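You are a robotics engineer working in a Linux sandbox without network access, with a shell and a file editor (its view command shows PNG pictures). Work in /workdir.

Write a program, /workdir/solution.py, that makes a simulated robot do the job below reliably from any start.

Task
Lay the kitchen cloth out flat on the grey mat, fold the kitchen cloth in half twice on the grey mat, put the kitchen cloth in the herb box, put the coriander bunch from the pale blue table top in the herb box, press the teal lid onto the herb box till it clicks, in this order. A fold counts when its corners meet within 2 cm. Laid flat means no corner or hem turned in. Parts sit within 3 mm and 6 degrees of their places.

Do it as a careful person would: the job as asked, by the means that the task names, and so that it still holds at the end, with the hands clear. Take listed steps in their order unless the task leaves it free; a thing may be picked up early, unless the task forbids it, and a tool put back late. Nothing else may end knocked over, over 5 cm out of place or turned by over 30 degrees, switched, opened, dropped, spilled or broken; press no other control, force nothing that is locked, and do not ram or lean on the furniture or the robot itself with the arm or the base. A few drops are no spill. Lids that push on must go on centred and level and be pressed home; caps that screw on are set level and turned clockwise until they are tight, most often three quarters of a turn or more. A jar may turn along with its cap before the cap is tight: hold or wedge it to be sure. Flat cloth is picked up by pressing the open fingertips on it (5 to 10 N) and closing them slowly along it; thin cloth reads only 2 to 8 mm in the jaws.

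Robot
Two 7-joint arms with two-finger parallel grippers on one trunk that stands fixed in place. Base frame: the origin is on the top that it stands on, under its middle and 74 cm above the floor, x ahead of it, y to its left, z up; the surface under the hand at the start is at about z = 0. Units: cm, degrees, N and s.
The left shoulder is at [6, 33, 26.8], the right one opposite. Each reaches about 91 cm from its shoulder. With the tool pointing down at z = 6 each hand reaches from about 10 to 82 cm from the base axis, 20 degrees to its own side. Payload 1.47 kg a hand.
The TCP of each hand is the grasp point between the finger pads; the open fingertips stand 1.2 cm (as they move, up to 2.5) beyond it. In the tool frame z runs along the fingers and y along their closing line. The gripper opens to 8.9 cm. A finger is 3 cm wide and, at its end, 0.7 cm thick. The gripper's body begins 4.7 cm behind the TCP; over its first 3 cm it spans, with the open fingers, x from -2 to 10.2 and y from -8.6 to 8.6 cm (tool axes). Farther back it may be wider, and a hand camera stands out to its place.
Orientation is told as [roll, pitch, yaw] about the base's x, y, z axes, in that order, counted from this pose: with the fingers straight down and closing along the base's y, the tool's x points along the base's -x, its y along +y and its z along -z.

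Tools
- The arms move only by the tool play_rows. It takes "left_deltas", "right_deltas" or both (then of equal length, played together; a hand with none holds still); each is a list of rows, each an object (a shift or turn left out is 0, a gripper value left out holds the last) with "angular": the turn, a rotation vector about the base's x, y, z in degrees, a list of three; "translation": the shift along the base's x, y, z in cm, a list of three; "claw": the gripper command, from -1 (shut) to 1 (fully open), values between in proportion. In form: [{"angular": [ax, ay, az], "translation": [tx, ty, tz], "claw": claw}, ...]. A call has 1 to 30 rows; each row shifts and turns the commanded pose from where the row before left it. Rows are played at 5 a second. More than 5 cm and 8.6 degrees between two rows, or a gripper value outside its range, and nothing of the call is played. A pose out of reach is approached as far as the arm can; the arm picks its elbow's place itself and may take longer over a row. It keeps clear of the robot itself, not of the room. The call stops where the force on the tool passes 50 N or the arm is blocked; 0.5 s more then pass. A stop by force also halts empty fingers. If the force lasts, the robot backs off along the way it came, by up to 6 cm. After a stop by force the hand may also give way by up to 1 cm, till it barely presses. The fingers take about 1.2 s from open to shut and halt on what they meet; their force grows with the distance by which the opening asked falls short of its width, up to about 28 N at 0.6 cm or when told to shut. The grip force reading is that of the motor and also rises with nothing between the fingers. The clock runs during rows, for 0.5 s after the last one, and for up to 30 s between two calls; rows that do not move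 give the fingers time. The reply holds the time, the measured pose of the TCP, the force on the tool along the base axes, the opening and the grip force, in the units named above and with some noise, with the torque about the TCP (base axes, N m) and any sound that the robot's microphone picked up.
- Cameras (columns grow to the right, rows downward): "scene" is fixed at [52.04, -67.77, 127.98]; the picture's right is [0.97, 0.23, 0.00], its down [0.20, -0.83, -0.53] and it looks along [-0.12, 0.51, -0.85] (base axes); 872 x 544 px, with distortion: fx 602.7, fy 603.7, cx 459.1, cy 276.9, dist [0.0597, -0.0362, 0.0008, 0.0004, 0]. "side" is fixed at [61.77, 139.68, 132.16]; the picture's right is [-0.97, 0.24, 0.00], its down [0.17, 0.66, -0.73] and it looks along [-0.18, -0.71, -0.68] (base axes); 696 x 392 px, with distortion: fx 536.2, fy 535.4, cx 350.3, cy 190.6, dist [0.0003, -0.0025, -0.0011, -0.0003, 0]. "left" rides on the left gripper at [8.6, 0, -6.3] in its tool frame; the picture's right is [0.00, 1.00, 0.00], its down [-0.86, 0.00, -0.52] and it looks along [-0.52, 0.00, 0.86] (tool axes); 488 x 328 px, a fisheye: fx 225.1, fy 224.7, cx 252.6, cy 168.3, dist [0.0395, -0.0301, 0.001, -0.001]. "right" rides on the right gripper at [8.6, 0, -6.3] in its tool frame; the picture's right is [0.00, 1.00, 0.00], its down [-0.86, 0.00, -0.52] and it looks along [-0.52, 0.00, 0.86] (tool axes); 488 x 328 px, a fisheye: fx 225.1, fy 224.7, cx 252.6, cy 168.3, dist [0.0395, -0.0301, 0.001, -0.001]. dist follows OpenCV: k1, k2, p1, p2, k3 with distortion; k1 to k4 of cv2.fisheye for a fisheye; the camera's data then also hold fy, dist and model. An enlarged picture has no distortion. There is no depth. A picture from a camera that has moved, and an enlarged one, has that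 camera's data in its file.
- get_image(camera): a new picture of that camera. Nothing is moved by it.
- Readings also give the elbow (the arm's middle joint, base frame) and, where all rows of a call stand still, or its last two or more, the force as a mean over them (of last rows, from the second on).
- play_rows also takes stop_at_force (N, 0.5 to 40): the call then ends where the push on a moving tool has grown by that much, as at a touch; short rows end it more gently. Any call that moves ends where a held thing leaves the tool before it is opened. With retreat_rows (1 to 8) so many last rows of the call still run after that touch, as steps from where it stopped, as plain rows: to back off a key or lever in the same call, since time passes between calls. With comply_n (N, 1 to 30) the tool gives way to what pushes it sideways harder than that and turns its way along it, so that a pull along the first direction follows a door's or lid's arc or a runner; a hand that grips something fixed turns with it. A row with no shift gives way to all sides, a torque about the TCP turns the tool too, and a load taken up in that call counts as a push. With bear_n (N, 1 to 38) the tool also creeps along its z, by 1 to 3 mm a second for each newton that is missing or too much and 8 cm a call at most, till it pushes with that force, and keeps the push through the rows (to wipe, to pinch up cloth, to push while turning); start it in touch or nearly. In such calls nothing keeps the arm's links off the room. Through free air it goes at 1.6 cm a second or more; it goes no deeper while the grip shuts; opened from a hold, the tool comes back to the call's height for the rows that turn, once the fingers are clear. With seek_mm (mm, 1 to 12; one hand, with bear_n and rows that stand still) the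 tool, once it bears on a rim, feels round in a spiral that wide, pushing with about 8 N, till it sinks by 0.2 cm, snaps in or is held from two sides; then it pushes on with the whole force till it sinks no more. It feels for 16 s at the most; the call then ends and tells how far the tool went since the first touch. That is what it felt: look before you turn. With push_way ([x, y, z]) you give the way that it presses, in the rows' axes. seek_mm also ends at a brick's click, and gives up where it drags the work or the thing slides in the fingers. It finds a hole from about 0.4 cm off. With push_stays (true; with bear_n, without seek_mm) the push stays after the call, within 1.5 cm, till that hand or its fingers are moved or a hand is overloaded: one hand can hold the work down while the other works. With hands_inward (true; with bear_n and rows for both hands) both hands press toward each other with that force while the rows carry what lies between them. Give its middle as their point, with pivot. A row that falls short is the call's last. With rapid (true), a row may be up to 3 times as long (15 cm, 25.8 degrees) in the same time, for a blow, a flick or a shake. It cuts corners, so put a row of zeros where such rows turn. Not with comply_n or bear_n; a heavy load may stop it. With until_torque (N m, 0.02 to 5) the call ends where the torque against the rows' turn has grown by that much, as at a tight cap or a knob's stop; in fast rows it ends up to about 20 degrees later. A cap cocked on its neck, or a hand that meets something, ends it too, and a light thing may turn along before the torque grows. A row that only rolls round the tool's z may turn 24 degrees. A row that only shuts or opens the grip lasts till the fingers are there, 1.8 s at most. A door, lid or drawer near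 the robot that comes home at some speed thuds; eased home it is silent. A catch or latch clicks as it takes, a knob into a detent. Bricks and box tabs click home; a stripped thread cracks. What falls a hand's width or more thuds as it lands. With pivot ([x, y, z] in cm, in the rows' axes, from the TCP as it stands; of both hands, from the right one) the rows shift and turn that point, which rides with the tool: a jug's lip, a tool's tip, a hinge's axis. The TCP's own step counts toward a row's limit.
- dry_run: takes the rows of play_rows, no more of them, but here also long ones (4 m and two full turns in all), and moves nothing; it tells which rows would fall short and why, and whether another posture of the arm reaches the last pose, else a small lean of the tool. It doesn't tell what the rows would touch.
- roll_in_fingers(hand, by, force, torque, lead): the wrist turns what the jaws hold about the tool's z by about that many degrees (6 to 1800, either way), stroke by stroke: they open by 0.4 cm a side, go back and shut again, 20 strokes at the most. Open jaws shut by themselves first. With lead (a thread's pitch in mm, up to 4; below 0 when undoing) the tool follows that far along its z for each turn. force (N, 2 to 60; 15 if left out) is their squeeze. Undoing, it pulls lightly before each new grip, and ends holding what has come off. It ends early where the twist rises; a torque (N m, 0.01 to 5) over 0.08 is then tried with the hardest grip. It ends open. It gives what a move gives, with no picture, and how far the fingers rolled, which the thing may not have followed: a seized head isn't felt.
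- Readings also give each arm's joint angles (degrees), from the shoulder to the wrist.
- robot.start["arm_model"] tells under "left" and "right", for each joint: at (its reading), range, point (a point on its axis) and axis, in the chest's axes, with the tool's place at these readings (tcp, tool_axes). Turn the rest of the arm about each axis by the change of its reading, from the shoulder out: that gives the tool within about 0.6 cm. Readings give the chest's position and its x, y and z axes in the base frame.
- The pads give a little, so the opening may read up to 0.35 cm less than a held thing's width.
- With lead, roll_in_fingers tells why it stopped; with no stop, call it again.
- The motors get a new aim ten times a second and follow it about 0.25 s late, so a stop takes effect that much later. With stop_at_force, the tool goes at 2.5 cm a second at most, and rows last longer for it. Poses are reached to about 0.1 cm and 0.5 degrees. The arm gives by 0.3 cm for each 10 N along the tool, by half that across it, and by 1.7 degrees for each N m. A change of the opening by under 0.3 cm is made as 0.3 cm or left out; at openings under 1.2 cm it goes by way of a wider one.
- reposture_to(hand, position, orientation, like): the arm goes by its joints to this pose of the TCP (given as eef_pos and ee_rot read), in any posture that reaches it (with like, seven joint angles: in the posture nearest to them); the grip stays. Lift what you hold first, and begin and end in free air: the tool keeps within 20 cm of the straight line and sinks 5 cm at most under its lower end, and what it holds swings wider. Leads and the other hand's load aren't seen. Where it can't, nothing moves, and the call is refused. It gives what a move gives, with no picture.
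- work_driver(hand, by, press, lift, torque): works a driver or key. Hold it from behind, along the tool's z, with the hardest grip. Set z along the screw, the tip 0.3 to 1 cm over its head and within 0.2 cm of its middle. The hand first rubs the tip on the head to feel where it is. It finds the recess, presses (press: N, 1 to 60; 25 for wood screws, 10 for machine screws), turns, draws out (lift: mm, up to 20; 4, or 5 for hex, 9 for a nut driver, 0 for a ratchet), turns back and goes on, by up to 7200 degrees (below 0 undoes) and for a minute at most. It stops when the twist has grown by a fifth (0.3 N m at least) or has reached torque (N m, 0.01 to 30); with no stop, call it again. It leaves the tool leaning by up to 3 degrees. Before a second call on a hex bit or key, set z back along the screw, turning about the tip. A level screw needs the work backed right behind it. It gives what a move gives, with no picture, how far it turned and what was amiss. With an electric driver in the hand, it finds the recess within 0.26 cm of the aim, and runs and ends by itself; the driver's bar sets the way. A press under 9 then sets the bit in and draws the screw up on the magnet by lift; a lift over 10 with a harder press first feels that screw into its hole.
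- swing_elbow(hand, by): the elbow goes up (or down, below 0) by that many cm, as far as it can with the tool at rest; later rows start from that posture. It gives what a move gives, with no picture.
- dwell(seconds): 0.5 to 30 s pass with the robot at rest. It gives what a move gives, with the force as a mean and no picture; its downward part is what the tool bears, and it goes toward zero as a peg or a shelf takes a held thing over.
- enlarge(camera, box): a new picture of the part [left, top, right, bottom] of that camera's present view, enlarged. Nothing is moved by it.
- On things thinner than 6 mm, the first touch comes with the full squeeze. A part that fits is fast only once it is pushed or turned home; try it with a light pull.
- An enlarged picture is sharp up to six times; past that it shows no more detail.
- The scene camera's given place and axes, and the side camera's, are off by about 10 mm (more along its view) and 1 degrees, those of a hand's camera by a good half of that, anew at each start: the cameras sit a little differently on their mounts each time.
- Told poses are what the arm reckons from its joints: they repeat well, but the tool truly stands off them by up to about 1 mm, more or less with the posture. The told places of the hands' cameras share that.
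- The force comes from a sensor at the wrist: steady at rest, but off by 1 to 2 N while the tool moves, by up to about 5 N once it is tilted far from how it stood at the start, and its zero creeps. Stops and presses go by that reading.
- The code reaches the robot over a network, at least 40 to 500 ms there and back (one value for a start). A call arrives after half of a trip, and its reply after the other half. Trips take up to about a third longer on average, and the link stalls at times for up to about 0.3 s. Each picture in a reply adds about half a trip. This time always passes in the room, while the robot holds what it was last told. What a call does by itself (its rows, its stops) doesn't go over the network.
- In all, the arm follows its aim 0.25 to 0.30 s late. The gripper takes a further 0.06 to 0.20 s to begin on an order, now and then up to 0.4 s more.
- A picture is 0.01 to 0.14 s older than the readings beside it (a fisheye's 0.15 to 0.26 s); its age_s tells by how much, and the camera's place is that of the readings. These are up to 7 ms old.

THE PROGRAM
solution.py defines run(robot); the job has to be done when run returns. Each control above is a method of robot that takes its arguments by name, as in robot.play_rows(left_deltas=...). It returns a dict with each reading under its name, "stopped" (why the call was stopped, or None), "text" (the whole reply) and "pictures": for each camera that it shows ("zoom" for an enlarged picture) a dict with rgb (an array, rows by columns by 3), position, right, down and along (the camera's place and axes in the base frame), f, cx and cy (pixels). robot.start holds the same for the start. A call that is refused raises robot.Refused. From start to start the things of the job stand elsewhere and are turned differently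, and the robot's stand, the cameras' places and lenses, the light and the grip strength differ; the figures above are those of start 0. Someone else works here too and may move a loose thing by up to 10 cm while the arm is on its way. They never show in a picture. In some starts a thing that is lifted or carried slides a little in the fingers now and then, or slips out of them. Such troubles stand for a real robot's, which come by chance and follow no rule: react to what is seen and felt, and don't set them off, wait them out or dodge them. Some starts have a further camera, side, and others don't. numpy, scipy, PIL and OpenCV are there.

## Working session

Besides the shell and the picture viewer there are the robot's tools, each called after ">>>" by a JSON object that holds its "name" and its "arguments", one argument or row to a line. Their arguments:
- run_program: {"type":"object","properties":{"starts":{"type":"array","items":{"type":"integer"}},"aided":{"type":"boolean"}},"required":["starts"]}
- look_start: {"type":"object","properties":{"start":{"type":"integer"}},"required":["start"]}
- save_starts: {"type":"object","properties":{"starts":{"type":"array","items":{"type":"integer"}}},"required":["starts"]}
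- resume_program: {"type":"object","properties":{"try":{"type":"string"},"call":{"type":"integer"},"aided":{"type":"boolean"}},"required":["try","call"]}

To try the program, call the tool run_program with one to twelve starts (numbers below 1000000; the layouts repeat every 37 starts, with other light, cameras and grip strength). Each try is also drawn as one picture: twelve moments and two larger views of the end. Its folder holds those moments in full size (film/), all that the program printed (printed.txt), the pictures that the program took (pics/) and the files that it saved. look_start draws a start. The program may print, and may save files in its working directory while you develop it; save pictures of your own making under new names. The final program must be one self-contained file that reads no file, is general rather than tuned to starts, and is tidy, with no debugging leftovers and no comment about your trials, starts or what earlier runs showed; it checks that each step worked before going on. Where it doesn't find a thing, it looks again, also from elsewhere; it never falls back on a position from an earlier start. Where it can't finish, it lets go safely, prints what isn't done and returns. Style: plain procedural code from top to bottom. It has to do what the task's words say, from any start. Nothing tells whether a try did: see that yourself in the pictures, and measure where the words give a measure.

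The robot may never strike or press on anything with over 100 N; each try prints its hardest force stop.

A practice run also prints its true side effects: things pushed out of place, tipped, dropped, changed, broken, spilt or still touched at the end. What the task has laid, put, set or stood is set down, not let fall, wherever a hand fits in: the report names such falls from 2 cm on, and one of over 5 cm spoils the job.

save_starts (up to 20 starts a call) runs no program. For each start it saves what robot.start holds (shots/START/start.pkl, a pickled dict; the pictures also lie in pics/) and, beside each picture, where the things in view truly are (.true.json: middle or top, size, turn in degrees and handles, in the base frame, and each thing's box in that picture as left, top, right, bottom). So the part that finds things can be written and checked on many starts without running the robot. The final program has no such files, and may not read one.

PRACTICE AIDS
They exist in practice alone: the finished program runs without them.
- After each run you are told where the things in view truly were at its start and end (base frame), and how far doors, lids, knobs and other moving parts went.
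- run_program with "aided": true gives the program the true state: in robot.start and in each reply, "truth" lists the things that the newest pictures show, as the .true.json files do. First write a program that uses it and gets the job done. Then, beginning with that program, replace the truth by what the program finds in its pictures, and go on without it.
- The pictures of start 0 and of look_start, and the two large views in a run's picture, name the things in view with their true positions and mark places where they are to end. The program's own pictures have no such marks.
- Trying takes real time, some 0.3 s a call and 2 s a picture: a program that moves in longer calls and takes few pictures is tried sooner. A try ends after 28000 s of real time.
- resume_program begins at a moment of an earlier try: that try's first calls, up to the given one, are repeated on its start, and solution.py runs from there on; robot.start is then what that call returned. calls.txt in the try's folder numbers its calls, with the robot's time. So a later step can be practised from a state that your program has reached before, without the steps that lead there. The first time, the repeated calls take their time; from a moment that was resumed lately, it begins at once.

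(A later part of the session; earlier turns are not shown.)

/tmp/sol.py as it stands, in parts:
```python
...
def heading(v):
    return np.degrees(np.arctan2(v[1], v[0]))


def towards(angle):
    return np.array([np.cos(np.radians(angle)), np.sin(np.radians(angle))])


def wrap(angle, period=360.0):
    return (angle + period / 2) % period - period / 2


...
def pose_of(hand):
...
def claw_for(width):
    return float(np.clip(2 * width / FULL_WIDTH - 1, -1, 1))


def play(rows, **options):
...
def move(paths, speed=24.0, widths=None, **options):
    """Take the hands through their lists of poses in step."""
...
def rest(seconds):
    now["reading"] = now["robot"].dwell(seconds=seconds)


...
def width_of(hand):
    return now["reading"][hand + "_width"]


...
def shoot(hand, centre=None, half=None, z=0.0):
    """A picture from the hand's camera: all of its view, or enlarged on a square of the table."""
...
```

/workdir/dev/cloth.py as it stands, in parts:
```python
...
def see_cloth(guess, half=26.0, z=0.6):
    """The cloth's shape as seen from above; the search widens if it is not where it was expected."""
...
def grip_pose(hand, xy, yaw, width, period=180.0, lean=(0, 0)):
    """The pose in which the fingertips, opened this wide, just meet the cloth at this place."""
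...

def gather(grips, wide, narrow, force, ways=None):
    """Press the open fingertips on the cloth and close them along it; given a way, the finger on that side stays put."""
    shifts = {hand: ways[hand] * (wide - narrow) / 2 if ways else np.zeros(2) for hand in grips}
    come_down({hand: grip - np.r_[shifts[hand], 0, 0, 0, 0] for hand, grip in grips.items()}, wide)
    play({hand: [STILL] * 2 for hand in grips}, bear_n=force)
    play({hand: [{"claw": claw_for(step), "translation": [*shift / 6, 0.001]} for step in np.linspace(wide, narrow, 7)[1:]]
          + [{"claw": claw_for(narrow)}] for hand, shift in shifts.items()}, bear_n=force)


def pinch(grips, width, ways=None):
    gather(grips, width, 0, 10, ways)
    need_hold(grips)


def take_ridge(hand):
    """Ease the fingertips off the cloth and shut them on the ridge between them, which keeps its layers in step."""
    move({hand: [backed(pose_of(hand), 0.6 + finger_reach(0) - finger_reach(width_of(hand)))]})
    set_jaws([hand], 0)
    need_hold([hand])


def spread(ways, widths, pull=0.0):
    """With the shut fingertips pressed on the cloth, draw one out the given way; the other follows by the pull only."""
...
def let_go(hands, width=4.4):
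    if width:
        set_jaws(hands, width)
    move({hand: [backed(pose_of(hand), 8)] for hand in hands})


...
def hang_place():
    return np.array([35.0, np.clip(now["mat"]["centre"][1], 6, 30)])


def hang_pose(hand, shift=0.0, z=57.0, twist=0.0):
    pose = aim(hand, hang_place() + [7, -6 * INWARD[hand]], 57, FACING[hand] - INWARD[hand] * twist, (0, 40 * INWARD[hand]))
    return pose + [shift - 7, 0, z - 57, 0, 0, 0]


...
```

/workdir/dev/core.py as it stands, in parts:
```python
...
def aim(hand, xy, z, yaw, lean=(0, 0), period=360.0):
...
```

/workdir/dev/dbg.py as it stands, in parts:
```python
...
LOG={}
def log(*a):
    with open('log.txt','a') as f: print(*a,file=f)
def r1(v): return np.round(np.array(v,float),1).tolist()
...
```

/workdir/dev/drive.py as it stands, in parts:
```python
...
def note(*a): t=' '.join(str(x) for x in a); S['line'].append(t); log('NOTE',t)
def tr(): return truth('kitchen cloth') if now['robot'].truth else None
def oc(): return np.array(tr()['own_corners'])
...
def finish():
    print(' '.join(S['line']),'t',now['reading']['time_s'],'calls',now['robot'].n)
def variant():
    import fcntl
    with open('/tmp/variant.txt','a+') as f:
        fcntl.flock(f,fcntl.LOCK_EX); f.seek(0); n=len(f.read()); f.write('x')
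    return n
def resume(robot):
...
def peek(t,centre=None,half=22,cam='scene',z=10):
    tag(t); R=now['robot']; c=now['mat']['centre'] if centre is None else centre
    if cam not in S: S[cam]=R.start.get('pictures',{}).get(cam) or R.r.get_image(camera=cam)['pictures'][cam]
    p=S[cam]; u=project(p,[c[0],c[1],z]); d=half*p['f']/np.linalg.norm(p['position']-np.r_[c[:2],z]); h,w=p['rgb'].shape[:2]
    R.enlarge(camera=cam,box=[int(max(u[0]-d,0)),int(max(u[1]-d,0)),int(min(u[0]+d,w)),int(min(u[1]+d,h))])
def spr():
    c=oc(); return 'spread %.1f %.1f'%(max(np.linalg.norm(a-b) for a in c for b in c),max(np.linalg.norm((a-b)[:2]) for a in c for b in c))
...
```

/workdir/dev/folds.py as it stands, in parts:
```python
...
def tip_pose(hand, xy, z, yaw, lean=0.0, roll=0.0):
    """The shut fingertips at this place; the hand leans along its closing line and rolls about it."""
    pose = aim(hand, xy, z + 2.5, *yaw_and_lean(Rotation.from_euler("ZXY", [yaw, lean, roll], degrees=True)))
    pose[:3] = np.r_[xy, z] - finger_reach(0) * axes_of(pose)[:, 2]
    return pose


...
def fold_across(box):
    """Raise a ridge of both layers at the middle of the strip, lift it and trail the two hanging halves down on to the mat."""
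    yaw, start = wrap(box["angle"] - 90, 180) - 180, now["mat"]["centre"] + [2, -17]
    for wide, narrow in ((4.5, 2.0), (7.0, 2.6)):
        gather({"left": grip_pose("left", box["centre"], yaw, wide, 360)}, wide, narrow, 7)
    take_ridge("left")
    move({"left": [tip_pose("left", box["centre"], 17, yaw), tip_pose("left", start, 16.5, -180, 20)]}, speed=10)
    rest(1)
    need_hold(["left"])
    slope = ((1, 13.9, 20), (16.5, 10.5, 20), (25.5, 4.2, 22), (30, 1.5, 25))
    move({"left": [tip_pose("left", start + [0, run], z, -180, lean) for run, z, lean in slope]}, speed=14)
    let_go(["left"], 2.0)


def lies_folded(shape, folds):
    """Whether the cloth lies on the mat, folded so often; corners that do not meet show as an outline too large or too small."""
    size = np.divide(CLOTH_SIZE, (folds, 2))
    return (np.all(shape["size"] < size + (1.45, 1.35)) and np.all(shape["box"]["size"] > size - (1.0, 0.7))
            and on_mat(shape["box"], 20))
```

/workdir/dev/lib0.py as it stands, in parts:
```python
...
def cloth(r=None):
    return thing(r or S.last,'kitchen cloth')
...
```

```bash
cd /workdir/dev; cat e_fold.py; cat drive.py | head -120
```

```text
import sys; sys.path.insert(0,'/workdir/dev')
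from drive import *
def rel(o=None): c=oc(); return ' '.join('%.1f,%.1f,%.1f'%tuple(p) for p in c-(c.mean(0) if o is None else o))
H='left'
def close(a,b,force,n):
    play({H:[STILL]*2},bear_n=force)
    play({H:[{'claw':claw_for(w),'translation':[0,0,0.001]} for i,w in enumerate(np.linspace(a,b,n+1)[1:])]+[{'claw':claw_for(b)}]},bear_n=force)
def fold(box,seed,stop,force,n,off):
    yaw=wrap(box['angle']-90,180)-180; place=box['centre']+[off,0]; c0=oc()
    cloth.come_down({H:grip_pose(H,place,yaw,seed,360)},seed); close(seed,stop,force,n)
    note('seed',r1((oc()-c0)[:,1]),width_of(H),force_on(H)[2]); tag('g'); shoot(H,place,7,1)
V=[(4.5,2,13,2,0),(4.5,2,7,2,0),(4.5,2,7,6,0),(6.5,4,10,2,0),(4.5,2,10,2,3.5),(4.5,2,10,1,0)]
def run(robot):
    m=resume(robot); LOG['cap']=30; v=V[variant()%len(V)]; note(v)
    try:
        c=oc()[:,:2]; e=c[c[:,1]>m[1]].mean(0)-c[c[:,1]<m[1]].mean(0); a=heading(e)
        fold({'centre':c.mean(0)+6.3*towards(a-90),'angle':a},*v)
    except Cap: note('CAP')
    except Exception as e: note('EXC',repr(e)[:90]); log(traceback.format_exc())
    finish()
from dbg import *
import cloth,folds,things,traceback,sys
from things import *
S={'n':0,'shape':None,'line':[],'T':None}
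def note(*a): t=' '.join(str(x) for x in a); S['line'].append(t); log('NOTE',t)
def tr(): return truth('kitchen cloth') if now['robot'].truth else None
def oc(): return np.array(tr()['own_corners'])
def save(extra=()):
    sh=S['shape']; T=S['T']
    im=draw(sh,extra,'%d.%d %s'%(start_no(),S['n'],T['lies_open'] if T else ''),T['own_corners'] if T else None)
    cv2.imwrite('shape%02d.png'%S['n'],cv2.resize(im,(520,520)))
def seen(r,*a,**k):
    S['n']+=1; S['shape']=r; S['T']=T=tr(); save(); b=r['box']
    log('SEEN',S['n'],'area %.0f'%r['area'],r1(b['size']),'gaps',r1(b['gaps']),'diag',r1(b['diagonals']),r1(b['centre']),'%.1f'%b['angle'],T and (T['lies_open'],T['top_z'],T['own_corners']))
    note('[%s]'%(T['lies_open'] if T else '%.0f'%(r['area']/8.05)))
def tipped(r,pictures,shifts,origin,axes):
    if r is None: note('notip')
    elif tr():
        c=oc()-[shifts[-1],0,0]; d=np.linalg.norm(c-r[0],axis=1); i=d.argmin()
        note('e%.0f'%d[i]); log(r1(r[0]),r1(r[1]),c.tolist())
def taken(r,taker,*a): note('%s%.0f/%.2f'%(taker[0],r,width_of(taker)))
def install():
    hook(cloth,'put_cloth_down',None,lambda:note('TROUBLE(%s)'%str(sys.exc_info()[1])[:60])); hook(cloth,'pull_corners',None,lambda b,f:note('pull%d %.1f/%.1f g%.1f'%(f,*b['diagonals'],b['gaps'].max())))
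    hook(cloth,'lay_cloth',None,lambda p,f=False:note('lay%s%+d c%.1f'%('FLIP'*int(f)+''.join(h[0] for h in p['grips']),np.sign(p['end'][0]-p['start'][0]),p['cost'])))
    hook(core,'survey',lambda r:pickle.dump({'err':now['camera_error'],'mat':now['mat']},open('/workdir/dev/cal/%d.pkl'%start_no(),'wb')))
    hook(folds,'need_hold',lambda r,h:log('HANG',r1(oc()-np.mean([pose_of(k)[:3] for k in h],0)),[width_of(k) for k in h]) if tr() else None); hook(cloth,'see_cloth',seen); hook(cloth,'lowest_tip',tipped); hook(cloth,'take_lowest',taken,lambda t,*a:tag('hang'+t[0]))
    hook(cloth,'stretch',lambda r,*a:log('gap%.1f'%r)); hook(cloth,'pinch',lambda r,g,*a:log('p',*[width_of(h) for h in g]))
    hook(cloth,'lay_triangle',lambda r,g:note('apex'+g[0],'none' if r is None else 'u%.2f y%.0f'%(r['upper'],r['at'][1]-now['mat']['centre'][1]-2)),lambda g:tag('tri'))
def finish():
    print(' '.join(S['line']),'t',now['reading']['time_s'],'calls',now['robot'].n)
def variant():
    import fcntl
    with open('/tmp/variant.txt','a+') as f:
        fcntl.flock(f,fcntl.LOCK_EX); f.seek(0); n=len(f.read()); f.write('x')
    return n
def resume(robot):
    robot=begin(robot); install(); rest(.5)
    now['claw']={h:-1.0 if robot.start.get(h+'_width',9)<.8 else 1.0 for h in HANDS}
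    t=pickle.load(open('/workdir/dev/mats.pkl','rb'))[start_no()%37]
    now['mat']={'centre':np.array(t),'angle':90,'size':np.array([39,35.])}
    f='/workdir/dev/cal/%d.pkl'%start_no()
    if os.path.exists(f): c=pickle.load(open(f,'rb')); now['mat']=c['mat']; now['camera_error']=c['err']
    return now['mat']['centre']

def diag(): c=oc()[:,:2]; return r1([np.linalg.norm(c[0]-c[2]),np.linalg.norm(c[1]-c[3])])
def peek(t,centre=None,half=22,cam='scene',z=10):
    tag(t); R=now['robot']; c=now['mat']['centre'] if centre is None else centre
    if cam not in S: S[cam]=R.start.get('pictures',{}).get(cam) or R.r.get_image(camera=cam)['pictures'][cam]
    p=S[cam]; u=project(p,[c[0],c[1],z]); d=half*p['f']/np.linalg.norm(p['position']-np.r_[c[:2],z]); h,w=p['rgb'].shape[:2]
    R.enlarge(camera=cam,box=[int(max(u[0]-d,0)),int(max(u[1]-d,0)),int(min(u[0]+d,w)),int(min(u[1]+d,h))])
def spr():
    c=oc(); return 'spread %.1f %.1f'%(max(np.linalg.norm(a-b) for a in c for b in c),max(np.linalg.norm((a-b)[:2]) for a in c for b in c))
def pairs():
    c=oc(); return [r1(c[i]-c[j]) for i,j in min((((0,1),(3,2)),((0,3),(1,2))),key=lambda q:sum(np.linalg.norm(c[i]-c[j]) for i,j in q))]
```

```bash
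cd /workdir/dev; cp cloth.py cloth_v8.py; cp folds.py folds_v3.py
python3 - <<'E'
import re
s=open('cloth.py').read()
s=s.replace('def gather(grips, wide, narrow, force, ways=None):','def gather(grips, wide, narrow, force, ways=None, steps=6):')
s=s.replace('''    play({hand: [{"claw": claw_for(step), "translation": [*shift / 6, 0.001]} for step in np.linspace(wide, narrow, 7)[1:]]
          + [{"claw": claw_for(narrow)}] for hand, shift in shifts.items()}, bear_n=force)''','''    claws = [claw_for(width) for width in np.linspace(wide, narrow, steps + 1)[1:]]
    play({hand: [{"claw": claw, "translation": [*shift / steps, 0.001]} for claw in claws] + [{"claw": claws[-1]}]
          for hand, shift in shifts.items()}, bear_n=force)''')
open('cloth.py','w').write(s)
s=open('folds.py').read()
s=s.replace('''    for wide, narrow in ((4.5, 2.0), (7.0, 2.6)):
        gather({"left": grip_pose("left", box["centre"], yaw, wide, 360)}, wide, narrow, 7)''','''    for wide, narrow, force, steps in ((4.5, 2.0, 10, 1), (7.0, 2.6, 7, 3)):
        gather({"left": grip_pose("left", box["centre"], yaw, wide, 360)}, wide, narrow, force, steps=steps)''')
open('folds.py','w').write(s)
E
cat > e_open.py <<'E'
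import sys; sys.path.insert(0,'/workdir/dev')
from drive import *
H='left'
V=[(5,4,0),(3,5,0),(4,3,0),(5.5,4,90),(9,5,0)]
def run(robot):
    m=resume(robot); LOG['cap']=45; v=V[variant()%len(V)]; note(v)
    try:
        s=cloth.see_cloth(m); folds.fold_across(s['box'])
        s=cloth.see_cloth(m+[2,6]); note('Q',spr(),r1(s['box']['size']),r1(s['size']),'%.0f'%s['area'],folds.lies_folded(s,2))
        tip=min(s['tips'],key=lambda t:t['at'].sum())
        grip=grip_pose(H,tip['at']+v[0]*tip['inward'],heading(tip['inward'])+v[2],v[1])
        cloth.pinch({H:grip},v[1]); note('w',width_of(H))
        move({H:[aim(H,grip,22,grip[3]),hang_pose(H,-7,50)]}); rest(1)
        note(r1(oc()-pose_of(H)[:3]),width_of(H)); peek('hang',hang_place(),28,z=35)
    except Cap: note('CAP')
    except Exception as e: note('EXC',repr(e)[:90]); log(traceback.format_exc())
    finish()
E
cp e_open.py ../solution.py; rm -f /tmp/variant.txt; grep -h SEEN /workdir/*/165_start*/printed.txt 2>/dev/null | awk '$0 ~ /area (4[0-9][0-9]|2[0-9][0-9])/' | cut -c1-110 | head -50; ls /workdir
```

```text
dev
pics
runs
shots
solution.py
start0
```

>>> {"name": "resume_program", "arguments": {
  "try": "165_start4",
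  "call": 99,
  "aided": true
}}

```text
start 4: the program ran to its end; ended at 263 s after 31 calls; force stops 0; side effects: hb cloth is still touched; picture: runs/172_start4/film.png
truly, at the start (base frame, cm): kitchen cloth middle [23.2, 41.8, 1.7], its own corners [[16.8, 34.8, 0.1], [25.2, 31.7, 0.1], [29.5, 47.7, 0.1], [17.4, 52.8, 0.2]], 32% lying open; grey mat top [36.4, 8.0, 0.3], turned -90.0 degrees; herb box top [47.1, -27.7, 0.4], turned 24.0 degrees; coriander bunch middle [10.6, -13.5, 1.7], turned -72.0 degrees; herb box middle [47.1, -27.7, 3.5], turned 24.0 degrees; herb box lid middle [54.4, 41.9, 1.8], turned -167.0 degrees
truly, at the end (base frame, cm): kitchen cloth middle [29.1, 9.0, 45.4], its own corners [[26.6, 10.7, 38.4], [27.4, 13.8, 43.1], [28.8, 14.2, 44.5], [30.2, 8.4, 34.9]], 14% lying open; grey mat top [36.4, 8.0, 0.3], turned -90.0 degrees; herb box top [47.1, -27.7, 0.4], turned 24.0 degrees; coriander bunch middle [10.6, -13.5, 1.7], turned -72.0 degrees; herb box middle [47.1, -27.7, 3.5], turned 24.0 degrees; herb box lid middle [54.4, 41.9, 1.8], turned -167.0 degrees; rack post middle [34.4, -45.0, 10.1], turned -90.0 degrees; rack post middle [40.4, -45.0, 10.1], turned -90.0 degrees; rack post middle [28.4, -45.0, 10.1], turned -90.0 degrees; rack post middle [22.4, -45.0, 10.1], turned -90.0 degrees; post holder middle [31.4, -45.0, 1.8], turned -90.0 degrees; yellow basket middle [33.4, -59.5, 3.1], turned 0.0 degrees
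(5, 4, 0) [0.51] [0.31] Q spread 13.5 13.5 [22.3, 12.3] [24.8, 14.4] 260 False w 0.8 [[-1.0, -3.5, -11.1], [-0.3, -0.3, -6.4], [1.1, 0.0, -5.0], [2.6, -5.6, -14.6]] 0.36 t 262.4 calls 28
```

```bash
cd /workdir/runs/172_start4; cut -c1-260 printed.txt | head -40; ls pics film; cat /workdir/dev/show.py
```

```text
(5, 4, 0) [0.51] [0.31] Q spread 13.5 13.5 [22.3, 12.3] [24.8, 14.4] 260 False w 0.8 [[-1.0, -3.5, -11.1], [-0.3, -0.3, -6.4], [1.1, 0.0, -5.0], [2.6, -5.6, -14.6]] 0.36 t 262.4 calls 28
film:
00_214s.png
01_214s.png
02_225s.png
03_225s.png
04_238s.png
05_238s.png
06_251s.png
07_251s.png
08_263s.png
09_263s.png
10_263s.png
11_263s.png

pics:
128_zoom.json
128_zoom.png
129_left.json
129_left.png
130_right.json
130_right.png
133_zoom.json
133_zoom.png
153_zoom.json
153_zoom.png
161_scene.json
161_scene.png
162_zoom.json
162_zoom.png
import sys; sys.path.insert(0,'/workdir/dev')
from dbg import *
import glob
# show.py runprefix tags(comma) cols height
pre,tags,cols,H=sys.argv[1],sys.argv[2].split(','),int(sys.argv[3]),int(sys.argv[4])
starts=sys.argv[5].split(',') if len(sys.argv)>5 else None
ims=[]
for d in sorted(sum([glob.glob(f'/workdir/runs/{q}_start*') for q in pre.split('+')],[]),key=lambda d:(int(d.split('start')[-1].split('_')[0]),d)):
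    if starts and d.split('start')[-1] not in starts: continue
    if not os.path.exists(d+'/pics.pkl'): continue
    for e in load(d):
        if 'all' in tags or e['tag'] in tags:
            im=np.ascontiguousarray(e['pic']['rgb'][:,:,::-1]); s=H/im.shape[0]
            im=cv2.resize(im,None,fx=s,fy=s,interpolation=cv2.INTER_AREA if s<1 else cv2.INTER_CUBIC)[:H]
            c=truth('kitchen cloth',e['truth'] or [])
            if c:
                for k,p in enumerate(project(e['pic'],c['own_corners'])*s):
                    if np.abs(p).max()<5000: cv2.circle(im,(int(p[0]),int(p[1])),4,(255,0,0),1)
            cv2.putText(im,f"{d.split('start')[-1]} {e['tag']} {e['n']}",(3,14),0,0.45,(0,255,255),1,cv2.LINE_AA); ims.append(im)
rows=[np.hstack(ims[i:i+cols]) for i in range(0,len(ims),cols)]
W=max(r.shape[1] for r in rows)
cv2.imwrite('/tmp/m.png',np.vstack([np.pad(r,((0,0),(0,W-r.shape[1]),(0,0))) for r in rows]))
```

View /workdir/runs/172_start4/film.png

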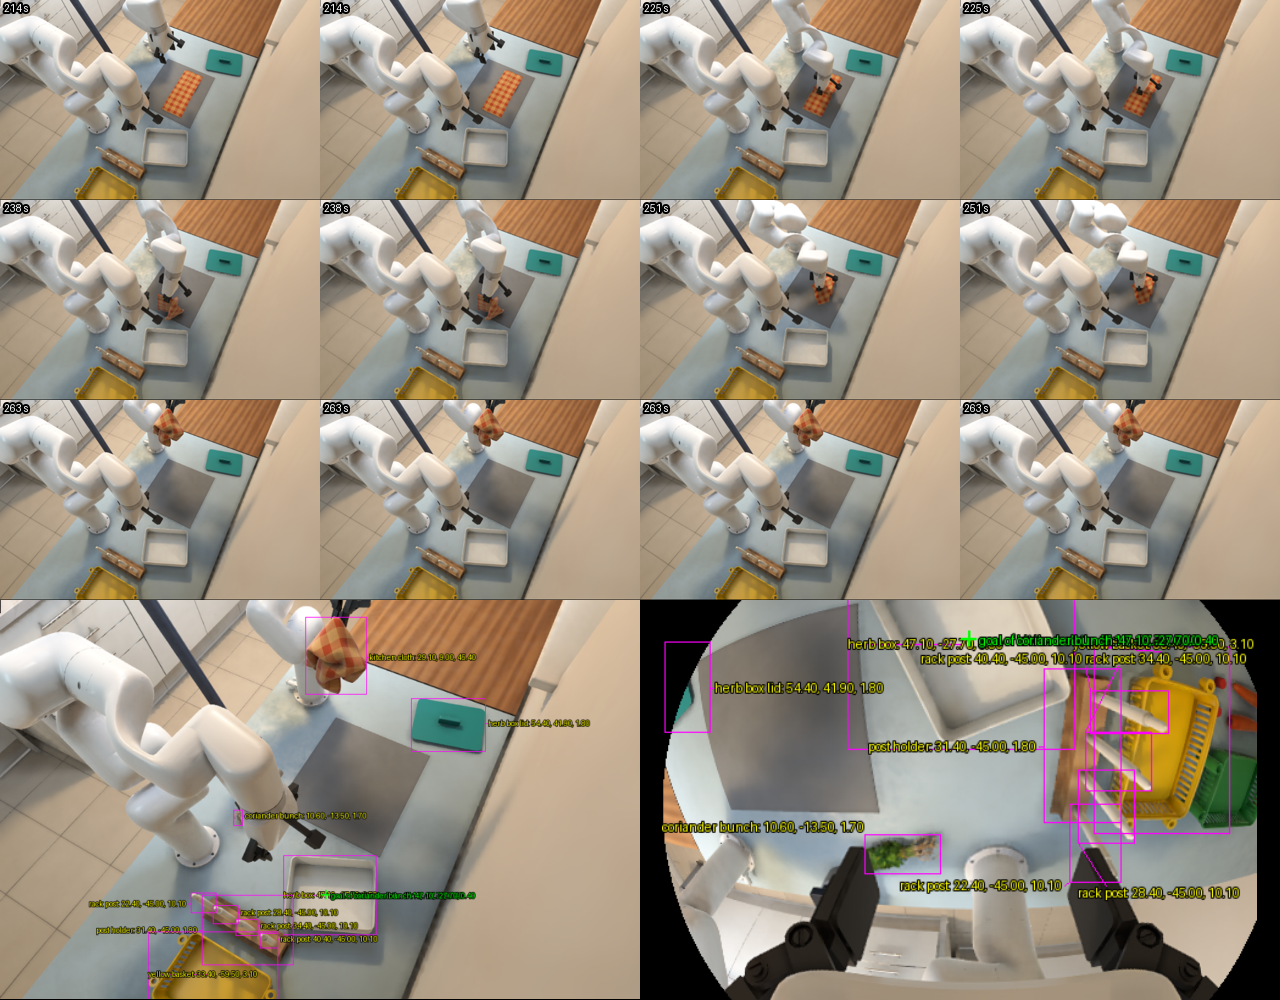

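```bash
cd /workdir/runs/172_start4; ls; cut -c1-260 log.txt | head -40; cut -c1-200 calls.txt | tail -32; cd /workdir/dev; python3 show.py 172 all 3 400
```

```text
calls.txt
film
film.png
log.txt
pics
pics.pkl
printed.txt
shape01.png
shape02.png
solution.py
1 dwell w1 t215.7 seconds=0.5
     stops so far: 1
     cloth [[33.8, -8.3, 0.4], [34.0, -7.9, 1.1], [34.6, 24.1, 0.6], [33.9, 24.2, 0.4]] 0.51 top1.2
NOTE (5, 4, 0)
2 play_rows w1 t216.6 
     l n1 [29.5, 8.0, 29.7] [0, 15, -180] F[-0.3, -0.4, -0.2] w8.88 g0.1 q[-11, -56, 45, 138, 32, 75, 18] e46.2
     r n1 [36.0, -27.9, 33.0] [0, 0, -180] F[0.2, -0.1, 0.0] w8.84 g0.0 q[-19, -37, 20, 131, 12, 85, -4] e53.11
     stops so far: 1
     cloth [[33.8, -8.3, 0.4], [34.0, -7.9, 1.1], [34.6, 24.1, 0.6], [33.9, 24.2, 0.4]] 0.51 top1.2
3 enlarge w3 left 
SEEN 1 area 425 [32.6, 12.9] gaps [0.4, 0.5, 0.1, 0.3] diag [34.7, 35.4] [39.8, 8.1] 89.5 (0.51, 1.2, [[33.8, -8.3, 0.4], [34.0, -7.9, 1.1], [34.6, 24.1, 0.6], [33.9, 24.2, 0.4]])
NOTE [0.51]
4 play_rows w4 t219.0 
     l n6 [39.8, 8.1, 6.0] [0, 0, 179] F[-0.8, -0.1, 0.0] w4.44 g0.1 q[-73, -24, 110, 137, 36, 41, 10] e52.79
     stops so far: 1
     cloth [[33.8, -8.3, 0.4], [34.0, -7.9, 1.1], [34.6, 24.1, 0.6], [33.9, 24.2, 0.4]] 0.51 top1.2
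5 play_rows w6 t220.3 
     l n3 [39.9, 8.0, 2.9] [0, 0, 179] F[-2.2, 0.0, 9.2] w4.52 g0.9 q[-80, -28, 119, 137, 43, 36, 5] e51.51
     stops so far: 1
     cloth [[33.8, -8.3, 0.4], [34.0, -7.9, 1.1], [34.6, 24.1, 0.6], [33.9, 24.2, 0.4]] 0.51 top1.2
6 play_rows w8 t221.4 bear_n=10
     l n2 [39.9, 8.0, 2.8] [0, 0, 179] F[-2.1, 0.5, 11.4] w4.52 g1.9 q[-80, -28, 119, 137, 43, 36, 5] e51.51
     stops so far: 1
     cloth [[33.8, -8.3, 0.4], [34.0, -7.9, 1.1], [34.6, 24.1, 0.6], [33.9, 24.2, 0.4]] 0.51 top1.2
7 play_rows w13 t223.3 bear_n=10
     l n2 [40.0, 8.0, 3.0] [0, 1, 179] F[0.4, -0.2, 7.9] w1.96 g2.5 q[-80, -28, 119, 137, 43, 36, 5] e51.6
     stops so far: 1
     cloth [[34.0, -7.7, 0.4], [34.2, -6.7, 1.0], [34.4, 22.9, 0.6], [33.7, 23.0, 0.4]] 0.46 top2.4
8 play_rows w15 t225.1 
     l n3 [39.5, 8.2, 5.2] [0, 0, 180] F[-0.4, -0.2, 0.1] w7.04 g0.0 q[-74, -24, 112, 138, 37, 39, 9] e52.68
     stops so far: 1
     cloth [[34.0, -7.8, 0.4], [34.1, -6.9, 1.0], [34.4, 23.0, 0.6], [33.7, 23.0, 0.4]] 0.48 top2.3
9 play_rows w18 t226.6 
     l n2 [39.9, 8.0, 2.3] [0, 0, 179] F[-1.3, -0.2, 4.8] w7.04 g0.6 q[-81, -29, 120, 136, 44, 36, 4] e51.2
     stops so far: 1
     cloth [[33.9, -7.8, 0.4], [34.1, -6.9, 1.0], [34.4, 22.9, 0.6], [33.7, 22.9, 0.4]] 0.49 top2.4
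10 play_rows w19 t227.7 bear_n=7
     l n2 [39.9, 8.0, 2.3] [0, 0, 179] F[-2.4, 0.0, 8.5] w7.16 g2.4 q[-81, -29, 121, 136, 44, 36, 4] e51.2
     stops so far: 1
     cloth [[33.9, -7.8, 0.4], [34.1, -6.9, 1.0], [34.4, 22.9, 0.6], [33.7, 22.9, 0.4]] 0.49 top2.4
99 214.0 s enlarge
100 214.2 s get_image
101 214.4 s get_image
102 215.7 s dwell
103 216.6 s play_rows
104 216.7 s enlarge
105 219.0 s play_rows
106 220.3 s play_rows
107 221.4 s play_rows
108 223.3 s play_rows
109 225.1 s play_rows
110 226.6 s play_rows
111 227.7 s play_rows
112 230.6 s play_rows
113 231.6 s play_rows
114 232.6 s play_rows
115 234.0 s play_rows
116 238.3 s play_rows
117 239.9 s dwell
118 243.2 s play_rows
119 244.3 s play_rows
120 245.4 s play_rows
121 247.1 s play_rows
122 247.2 s enlarge
123 249.8 s play_rows
124 251.1 s play_rows
125 252.2 s play_rows
126 255.5 s play_rows
127 260.8 s play_rows
128 262.4 s dwell
129 262.7 s get_image
130 263.0 s enlarge
```

View /tmp/m.png

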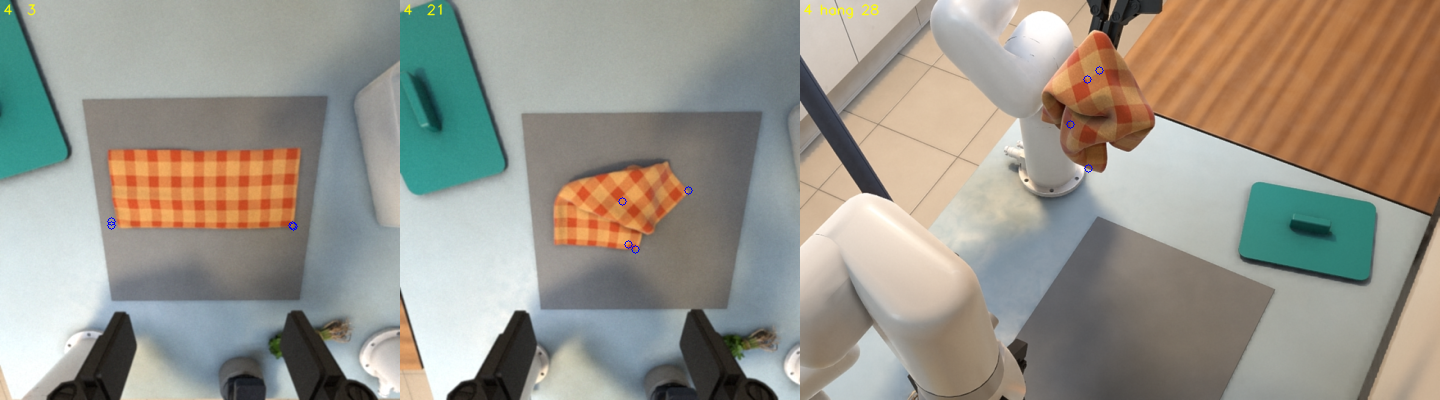

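```bash
cd /workdir/runs/172_start4; grep -v "stops so far" log.txt | cut -c1-170 | sed -n 30,75p
```

```text
     l n2 [39.9, 8.0, 2.3] [0, 0, 179] F[-2.4, 0.0, 8.5] w7.16 g2.4 q[-81, -29, 121, 136, 44, 36, 4] e51.2
     cloth [[33.9, -7.8, 0.4], [34.1, -6.9, 1.0], [34.4, 22.9, 0.6], [33.7, 22.9, 0.4]] 0.49 top2.4
11 play_rows w25 t230.6 bear_n=7
     l n4 [40.0, 8.0, 3.0] [0, 0, 179] F[0.6, -0.8, 5.3] w2.6 g0.5 q[-80, -28, 119, 136, 43, 37, 5] e51.49
     cloth [[34.3, -6.1, 0.4], [34.4, -5.0, 1.0], [34.6, 20.7, 0.6], [33.8, 20.7, 0.4]] 0.42 top3.3
12 play_rows w27 t231.6 
     l n1 [39.8, 8.1, 3.6] [0, 0, 179] F[-0.4, -0.2, -0.2] w2.56 g0.0 q[-78, -27, 117, 137, 42, 38, 6] e51.79
     STOP stopped in row 1 (left hand): the held thing left the tool; the commanded pose is now the measured one
     cloth [[34.3, -6.1, 0.4], [34.4, -5.0, 1.0], [34.6, 20.7, 0.6], [33.8, 20.7, 0.4]] 0.42 top3.3
13 play_rows w29 t232.6 
     l n1 [40.0, 8.0, 3.8] [0, 0, 179] F[-0.3, -0.5, -0.1] w2.56 g0.1 q[-78, -27, 117, 137, 41, 38, 6] e51.79
     cloth [[34.3, -6.1, 0.4], [34.4, -5.0, 1.0], [34.6, 20.7, 0.6], [33.8, 20.7, 0.4]] 0.42 top3.3
14 play_rows w32 t234.0 
     l n1 [40.0, 8.0, 3.8] [0, 0, 179] F[-0.3, -0.3, -0.1] w0.84 g21.6 q[-78, -27, 117, 137, 41, 38, 6] e51.79
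     cloth [[34.3, -6.1, 0.4], [34.4, -5.0, 1.0], [34.6, 20.7, 0.7], [33.8, 20.7, 0.4]] 0.42 top3.8
HANG [[-5.7, -14.1, -3.4], [-5.6, -13.0, -2.8], [-5.4, 12.7, -3.1], [-6.2, 12.7, -3.4]] [0.84]
15 play_rows w43 t238.3 
     l n17 [38.2, -8.2, 18.9] [20, 0, 180] F[-0.6, -0.3, 0.0] w0.84 g21.6 q[-58, -15, 102, 123, 42, 46, 19] e54.79
     cloth [[39.4, -3.4, 0.4], [32.7, -10.7, 2.7], [33.4, -9.4, 3.4], [37.8, 3.4, 0.4]] 0.15 top18.7
16 dwell w46 t239.9 seconds=1
     cloth [[39.4, -3.4, 0.4], [33.0, -11.3, 2.7], [33.5, -9.9, 3.4], [37.8, 3.4, 0.4]] 0.15 top18.7
HANG [[1.2, 4.7, -18.5], [-5.2, -3.2, -16.2], [-4.7, -1.8, -15.5], [-0.4, 11.5, -18.5]] [0.84]
17 play_rows w52 t243.2 
     l n13 [38.2, 22.1, 3.7] [25, 0, 180] F[-0.7, -0.6, 0.3] w0.84 g22.0 q[-40, 1, 51, 155, 53, 30, -38] e56.1
     cloth [[41.8, -0.7, 0.5], [31.6, 7.8, 0.6], [32.5, 9.0, 0.4], [40.0, 10.3, 0.4]] 0.3 top4.2
18 play_rows w54 t244.3 
     l n1 [38.2, 22.1, 3.7] [25, 0, 180] F[-0.6, -0.5, 0.2] w2.04 g0.1 q[-40, 0, 51, 155, 53, 30, -38] e56.1
     cloth [[41.8, -0.8, 0.5], [31.6, 7.8, 0.6], [32.5, 9.0, 0.5], [40.0, 10.3, 0.4]] 0.3 top4.0
19 play_rows w56 t245.4 
     l n2 [38.2, 25.5, 11.0] [25, 0, -180] F[-0.1, -0.7, 0.1] w2.04 g0.1 q[-42, -19, 42, 154, 50, 53, -37] e55.8
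     cloth [[41.8, -0.8, 0.5], [31.6, 7.8, 0.6], [32.5, 9.0, 0.5], [40.0, 10.3, 0.4]] 0.31 top3.9
20 play_rows w57 t247.1 
     l n5 [31.5, 14.0, 29.6] [0, 15, -180] F[-0.6, -0.5, 0.4] w8.88 g0.1 q[-26, -69, 43, 142, 41, 82, -1] e41.0
     r n5 [36.0, -27.9, 33.0] [0, 0, -180] F[0.1, -0.1, 0.3] w8.84 g0.0 q[-19, -37, 20, 131, 12, 85, -4] e53.1
     cloth [[41.8, -0.8, 0.5], [31.6, 7.8, 0.6], [32.5, 9.0, 0.5], [40.0, 10.3, 0.4]] 0.31 top3.9
21 enlarge w58 left 
SEEN 2 area 260 [22.3, 12.3] gaps [1.4, 2.1, 3.6, 1.3] diag [28.9, 21.6] [38.9, 12.1] 99.4 (0.31, 3.9, [[41.8, -0.8, 0.5], [31.6, 7.8, 0.6], [32.5, 9.0, 0.5], [40.0, 10.3
NOTE [0.31]
NOTE Q spread 13.5 13.5 [22.3, 12.3] [24.8, 14.4] 260 False
22 play_rows w60 t249.8 
     l n6 [35.9, 9.9, 6.1] [0, 0, -155] F[0.2, -0.4, 0.3] w3.96 g0.1 q[-54, -56, 90, 141, 67, 64, 16] e43.08
     cloth [[41.8, -0.8, 0.5], [31.6, 7.8, 0.6], [32.5, 9.0, 0.5], [40.0, 10.3, 0.4]] 0.31 top3.9
23 play_rows w62 t251.1 
     l n3 [36.1, 9.7, 3.0] [0, 0, -155] F[-1.7, -1.8, 8.7] w4.08 g2.2 q[-57, -57, 97, 141, 72, 61, 14] e42.39
     cloth [[41.7, -1.2, 0.5], [32.1, 7.8, 1.4], [32.9, 8.8, 0.8], [40.1, 10.4, 0.4]] 0.3 top4.0
24 play_rows w65 t252.2 bear_n=10
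```

```bash
cd /workdir/dev; cat > e_fold.py <<'E'
import sys; sys.path.insert(0,'/workdir/dev')
from drive import *
H='left'
def fold(box,steps):
    yaw,start=wrap(box['angle']-90,180)-180,now['mat']['centre']+[2,-17]; c0=oc()
    for off,wide,narrow,force,n in steps:
        place=box['centre']-off*towards(yaw)
        cloth.gather({H:grip_pose(H,place,yaw,wide,360)},wide,narrow,force,steps=n)
        note('g',r1((oc()-c0)[:,1]),tr()['top_z'])
    cloth.take_ridge(H); note('w',width_of(H))
    move({H:[tip_pose(H,box['centre'],17,yaw),tip_pose(H,start,16.5,-180,20)]},speed=10); rest(1)
    slope=((1,13.9,20),(16.5,10.5,20),(25.5,4.2,22),(30,1.5,25))
    move({H:[tip_pose(H,start+[0,run],z,-180,lean) for run,z,lean in slope]},speed=14)
    cloth.let_go([H],2.0); note(spr(),r1((oc()-oc().mean(0))[:,:2]))
V=[[(4.7,4.5,2,10,2),(0,7,2.6,7,3)],[(4.7,4.5,2.5,7,3),(0,4.5,3,7,2),(0,7,2.6,7,3)],[(3,4.5,2,10,2),(0,7,2.6,7,3)],[(5.5,6,3,10,2),(0,7,2.6,7,3)]]
def run(robot):
    m=resume(robot); LOG['cap']=45; v=V[variant()%len(V)]; note(v)
    try:
        c=oc()[:,:2]; e=c[c[:,1]>m[1]].mean(0)-c[c[:,1]<m[1]].mean(0); a=heading(e)
        fold({'centre':c.mean(0)+5.75*towards(a-90)+[0,0.1],'angle':a},v)
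    except Cap: note('CAP')
    except Exception as e: note('EXC',repr(e)[:90]); log(traceback.format_exc())
    finish()
E
cp e_fold.py ../solution.py; rm -f /tmp/variant.txt
```

```text
(no output)
```

>>> {"name": "resume_program", "arguments": {
  "try": "165_start4",
  "call": 99,
  "aided": true
}}

```text
start 4: the program ran to its end; ended at 244 s after 19 calls; force stops 0; side effects: none; picture: runs/173_start4/film.png
truly, at the start (base frame, cm): kitchen cloth middle [23.2, 41.8, 1.7], its own corners [[16.8, 34.8, 0.1], [25.2, 31.7, 0.1], [29.5, 47.7, 0.1], [17.4, 52.8, 0.2]], 32% lying open; grey mat top [36.4, 8.0, 0.3], turned -90.0 degrees; herb box top [47.1, -27.7, 0.4], turned 24.0 degrees; coriander bunch middle [10.6, -13.5, 1.7], turned -72.0 degrees; herb box middle [47.1, -27.7, 3.5], turned 24.0 degrees; herb box lid middle [54.4, 41.9, 1.8], turned -167.0 degrees
truly, at the end (base frame, cm): kitchen cloth middle [38.8, 15.9, 0.7], its own corners [[33.4, 7.4, 0.5], [33.5, 8.2, 1.5], [33.1, 8.6, 0.5], [33.6, 7.6, 0.4]], 27% lying open; grey mat top [36.4, 8.0, 0.3], turned -90.0 degrees; herb box top [47.1, -27.7, 0.4], turned 24.0 degrees; coriander bunch middle [10.6, -13.5, 1.7], turned -72.0 degrees; herb box middle [47.1, -27.7, 3.5], turned 24.0 degrees; herb box lid middle [54.4, 41.9, 1.8], turned -167.0 degrees; rack post middle [34.4, -45.0, 10.1], turned -90.0 degrees; rack post middle [40.4, -45.0, 10.1], turned -90.0 degrees; rack post middle [28.4, -45.0, 10.1], turned -90.0 degrees; rack post middle [22.4, -45.0, 10.1], turned -90.0 degrees; post holder middle [31.4, -45.0, 1.8], turned -90.0 degrees; yellow basket middle [33.4, -59.5, 3.1], turned 0.0 degrees
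[(4.7, 4.5, 2, 10, 2), (0, 7, 2.6, 7, 3)] g [0.6, 0.7, -0.6, -0.6] 2.0 g [2.6, 2.7, -2.7, -2.7] 4.3 w 0.4 spread 1.3 1.2 [[0.0, -0.5], [0.1, 0.2], [-0.3, 0.7], [0.2, -0.3]] t 243.8 calls 17
```

>>> {"name": "resume_program", "arguments": {
  "try": "165_start4",
  "call": 99,
  "aided": true
}}

```text
start 4: the program ran to its end; ended at 250 s after 23 calls; force stops 0; side effects: none; picture: runs/174_start4/film.png
truly, at the start (base frame, cm): kitchen cloth middle [23.2, 41.8, 1.7], its own corners [[16.8, 34.8, 0.1], [25.2, 31.7, 0.1], [29.5, 47.7, 0.1], [17.4, 52.8, 0.2]], 32% lying open; grey mat top [36.4, 8.0, 0.3], turned -90.0 degrees; herb box top [47.1, -27.7, 0.4], turned 24.0 degrees; coriander bunch middle [10.6, -13.5, 1.7], turned -72.0 degrees; herb box middle [47.1, -27.7, 3.5], turned 24.0 degrees; herb box lid middle [54.4, 41.9, 1.8], turned -167.0 degrees
truly, at the end (base frame, cm): kitchen cloth middle [38.7, 16.4, 0.7], its own corners [[32.9, 8.2, 0.5], [33.0, 8.8, 1.5], [32.7, 9.5, 0.5], [32.9, 8.6, 0.4]], 27% lying open; grey mat top [36.4, 8.0, 0.3], turned -90.0 degrees; herb box top [47.1, -27.7, 0.4], turned 24.0 degrees; coriander bunch middle [10.6, -13.5, 1.7], turned -72.0 degrees; herb box middle [47.1, -27.7, 3.5], turned 24.0 degrees; herb box lid middle [54.4, 41.9, 1.8], turned -167.0 degrees; rack post middle [34.4, -45.0, 10.1], turned -90.0 degrees; rack post middle [40.4, -45.0, 10.1], turned -90.0 degrees; rack post middle [28.4, -45.0, 10.1], turned -90.0 degrees; rack post middle [22.4, -45.0, 10.1], turned -90.0 degrees; post holder middle [31.4, -45.0, 1.8], turned -90.0 degrees; yellow basket middle [33.4, -59.5, 3.1], turned 0.0 degrees
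[(4.7, 4.5, 2.5, 7, 3), (0, 4.5, 3, 7, 2), (0, 7, 2.6, 7, 3)] g [0.5, 0.5, -0.5, -0.5] 1.8 g [1.1, 1.1, -1.1, -1.1] 2.8 g [3.1, 3.2, -3.3, -3.3] 4.2 w 0.36 spread 1.3 1.3 [[0.0, -0.6], [0.1, 0.0], [-0.2, 0.7], [0.0, -0.2]] t 249.6 calls 21
```

>>> {"name": "resume_program", "arguments": {
  "try": "165_start4",
  "call": 99,
  "aided": true
}}

```text
start 4: the program ran to its end; ended at 244 s after 19 calls; force stops 0; side effects: none; picture: runs/175_start4/film.png
truly, at the start (base frame, cm): kitchen cloth middle [23.2, 41.8, 1.7], its own corners [[16.8, 34.8, 0.1], [25.2, 31.7, 0.1], [29.5, 47.7, 0.1], [17.4, 52.8, 0.2]], 32% lying open; grey mat top [36.4, 8.0, 0.3], turned -90.0 degrees; herb box top [47.1, -27.7, 0.4], turned 24.0 degrees; coriander bunch middle [10.6, -13.5, 1.7], turned -72.0 degrees; herb box middle [47.1, -27.7, 3.5], turned 24.0 degrees; herb box lid middle [54.4, 41.9, 1.8], turned -167.0 degrees
truly, at the end (base frame, cm): kitchen cloth middle [38.6, 16.2, 0.7], its own corners [[33.0, 7.8, 0.5], [33.0, 8.8, 1.5], [32.8, 9.0, 0.5], [33.2, 7.9, 0.4]], 27% lying open; grey mat top [36.4, 8.0, 0.3], turned -90.0 degrees; herb box top [47.1, -27.7, 0.4], turned 24.0 degrees; coriander bunch middle [10.6, -13.5, 1.7], turned -72.0 degrees; herb box middle [47.1, -27.7, 3.5], turned 24.0 degrees; herb box lid middle [54.4, 41.9, 1.8], turned -167.0 degrees; rack post middle [34.4, -45.0, 10.1], turned -90.0 degrees; rack post middle [40.4, -45.0, 10.1], turned -90.0 degrees; rack post middle [28.4, -45.0, 10.1], turned -90.0 degrees; rack post middle [22.4, -45.0, 10.1], turned -90.0 degrees; post holder middle [31.4, -45.0, 1.8], turned -90.0 degrees; yellow basket middle [33.4, -59.5, 3.1], turned 0.0 degrees
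[(3, 4.5, 2, 10, 2), (0, 7, 2.6, 7, 3)] g [0.9, 1.0, -0.8, -0.8] 2.3 g [2.9, 3.1, -3.0, -2.9] 4.1 w 0.4 spread 1.4 1.2 [[0.0, -0.6], [0.0, 0.4], [-0.2, 0.6], [0.2, -0.5]] t 244.0 calls 17
```

>>> {"name": "resume_program", "arguments": {
  "try": "165_start4",
  "call": 99,
  "aided": true
}}

```text
start 4: the program ran to its end; ended at 244 s after 19 calls; force stops 0; side effects: none; picture: runs/176_start4/film.png
truly, at the start (base frame, cm): kitchen cloth middle [23.2, 41.8, 1.7], its own corners [[16.8, 34.8, 0.1], [25.2, 31.7, 0.1], [29.5, 47.7, 0.1], [17.4, 52.8, 0.2]], 32% lying open; grey mat top [36.4, 8.0, 0.3], turned -90.0 degrees; herb box top [47.1, -27.7, 0.4], turned 24.0 degrees; coriander bunch middle [10.6, -13.5, 1.7], turned -72.0 degrees; herb box middle [47.1, -27.7, 3.5], turned 24.0 degrees; herb box lid middle [54.4, 41.9, 1.8], turned -167.0 degrees
truly, at the end (base frame, cm): kitchen cloth middle [39.7, 13.5, 1.5], its own corners [[46.9, 0.2, 0.5], [30.3, 8.8, 0.7], [32.8, 9.3, 0.4], [40.0, 16.5, 0.4]], 34% lying open; grey mat top [36.4, 8.0, 0.3], turned -90.0 degrees; herb box top [47.1, -27.7, 0.4], turned 24.0 degrees; coriander bunch middle [10.6, -13.5, 1.7], turned -72.0 degrees; herb box middle [47.1, -27.7, 3.5], turned 24.0 degrees; herb box lid middle [54.4, 41.9, 1.8], turned -167.0 degrees; rack post middle [34.4, -45.0, 10.1], turned -90.0 degrees; rack post middle [40.4, -45.0, 10.1], turned -90.0 degrees; rack post middle [28.4, -45.0, 10.1], turned -90.0 degrees; rack post middle [22.4, -45.0, 10.1], turned -90.0 degrees; post holder middle [31.4, -45.0, 1.8], turned -90.0 degrees; yellow basket middle [33.4, -59.5, 3.1], turned 0.0 degrees
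[(5.5, 6, 3, 10, 2), (0, 7, 2.6, 7, 3)] g [0.6, 0.7, -0.8, -0.8] 2.4 g [2.6, 2.8, -3.0, -3.0] 3.3 w 0.84 spread 18.7 18.7 [[9.4, -8.5], [-7.2, 0.1], [-4.7, 0.6], [2.5, 7.8]] t 244.1 calls 17
```

```bash
cd /workdir/dev; python3 - <<'E'
s=open('e_fold.py').read()
s=s.replace("""    cloth.take_ridge(H); note('w',width_of(H))
""","""    cloth.take_ridge(H); note('w',width_of(H))
    if width_of(H)>0.6:
        tag('thick'); shoot(H,box['centre'],8,1)
        cloth.spread({H:np.zeros(2)},{H:FULL_WIDTH}); cloth.let_go([H],None); note('undone',r1(oc()-c0),tr()['top_z'])
        s=cloth.see_cloth(box['centre']); note(folds.lies_folded(s,1),r1(s['box']['size']),r1(s['size']))
        return fold(s['box'],[(4.7,4.5,2,10,2),(0,7,2.6,7,6)])
""").replace("LOG['cap']=45","LOG['cap']=60")
s=s.replace("V=[[(4.7,4.5,2,10,2),(0,7,2.6,7,3)],[(4.7,4.5,2.5,7,3),(0,4.5,3,7,2),(0,7,2.6,7,3)],[(3,4.5,2,10,2),(0,7,2.6,7,3)],[(5.5,6,3,10,2),(0,7,2.6,7,3)]]","V=[[(5.5,6,3,10,2),(0,7,2.6,7,3)],[(0,4.5,2,10,1),(0,7,2.6,7,3)]]")
open('e_fold.py','w').write(s)
E
cp e_fold.py ../solution.py; rm -f /tmp/variant.txt
```

```text
(no output)
```

>>> {"name": "resume_program", "arguments": {
  "try": "165_start4",
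  "call": 99,
  "aided": true
}}

```text
start 4: the program ran to its end; ended at 303 s after 62 calls; force stops 0; side effects: hb cloth is still touched; picture: runs/177_start4/film.png
truly, at the start (base frame, cm): kitchen cloth middle [23.2, 41.8, 1.7], its own corners [[16.8, 34.8, 0.1], [25.2, 31.7, 0.1], [29.5, 47.7, 0.1], [17.4, 52.8, 0.2]], 32% lying open; grey mat top [36.4, 8.0, 0.3], turned -90.0 degrees; herb box top [47.1, -27.7, 0.4], turned 24.0 degrees; coriander bunch middle [10.6, -13.5, 1.7], turned -72.0 degrees; herb box middle [47.1, -27.7, 3.5], turned 24.0 degrees; herb box lid middle [54.4, 41.9, 1.8], turned -167.0 degrees
truly, at the end (base frame, cm): kitchen cloth middle [42.7, 7.1, 0.8], its own corners [[38.3, -7.0, 0.4], [38.4, -6.2, 1.1], [37.4, 20.1, 0.6], [36.6, 20.2, 0.4]], 42% lying open; grey mat top [36.4, 8.0, 0.3], turned -90.0 degrees; herb box top [47.1, -27.7, 0.4], turned 24.0 degrees; coriander bunch middle [10.6, -13.5, 1.7], turned -72.0 degrees; herb box middle [47.1, -27.7, 3.5], turned 24.0 degrees; herb box lid middle [54.4, 41.9, 1.8], turned -167.0 degrees; rack post middle [34.4, -45.0, 10.1], turned -90.0 degrees; rack post middle [40.4, -45.0, 10.1], turned -90.0 degrees; rack post middle [28.4, -45.0, 10.1], turned -90.0 degrees; rack post middle [22.4, -45.0, 10.1], turned -90.0 degrees; post holder middle [31.4, -45.0, 1.8], turned -90.0 degrees; yellow basket middle [33.4, -59.5, 3.1], turned 0.0 degrees
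[(5.5, 6, 3, 10, 2), (0, 7, 2.6, 7, 3)] g [0.6, 0.6, -0.8, -0.7] 2.3 g [2.6, 2.8, -3.0, -3.0] 3.3 w 0.88 undone [[1.4, -0.4, 0.0], [1.4, -0.2, 0.0], [1.0, -0.4, 0.0], [0.9, -0.4, 0.0]] 1.9 [0.51] True [32.1, 12.9] [32.6, 13.7] g [0.6, 0.7, -0.8, -0.7] 2.6 g [2.6, 2.7, -3.0, -2.9] 3.3 w 0.96 undone [[1.0, -0.3, 0.0], [1.0, -0.3, 0.0], [0.5, -0.3, 0.0], [0.5, -0.3, 0.0]] 1.8 [0.51] True [32.2, 12.9] [32.7, 13.7] g [0.6, 0.7, -0.8, -0.8] 2.5 g [2.5, 2.6, -3.0, -3.0] 3.5 w 0.96 undone [[0.9, -0.4, 0.0], [0.9, -0.3, 0.0], [0.3, -0.5, 0.0], [0.3, -0.4, 0.0]] 1.8 [0.5] True [32.2, 13.0] [32.7, 13.7] g [0.6, 0.6, -0.6, -0.7] 2.5 g [2.4, 2.5, -2.8, -2.9] 3.5 CAP t 302.7 calls 60
```

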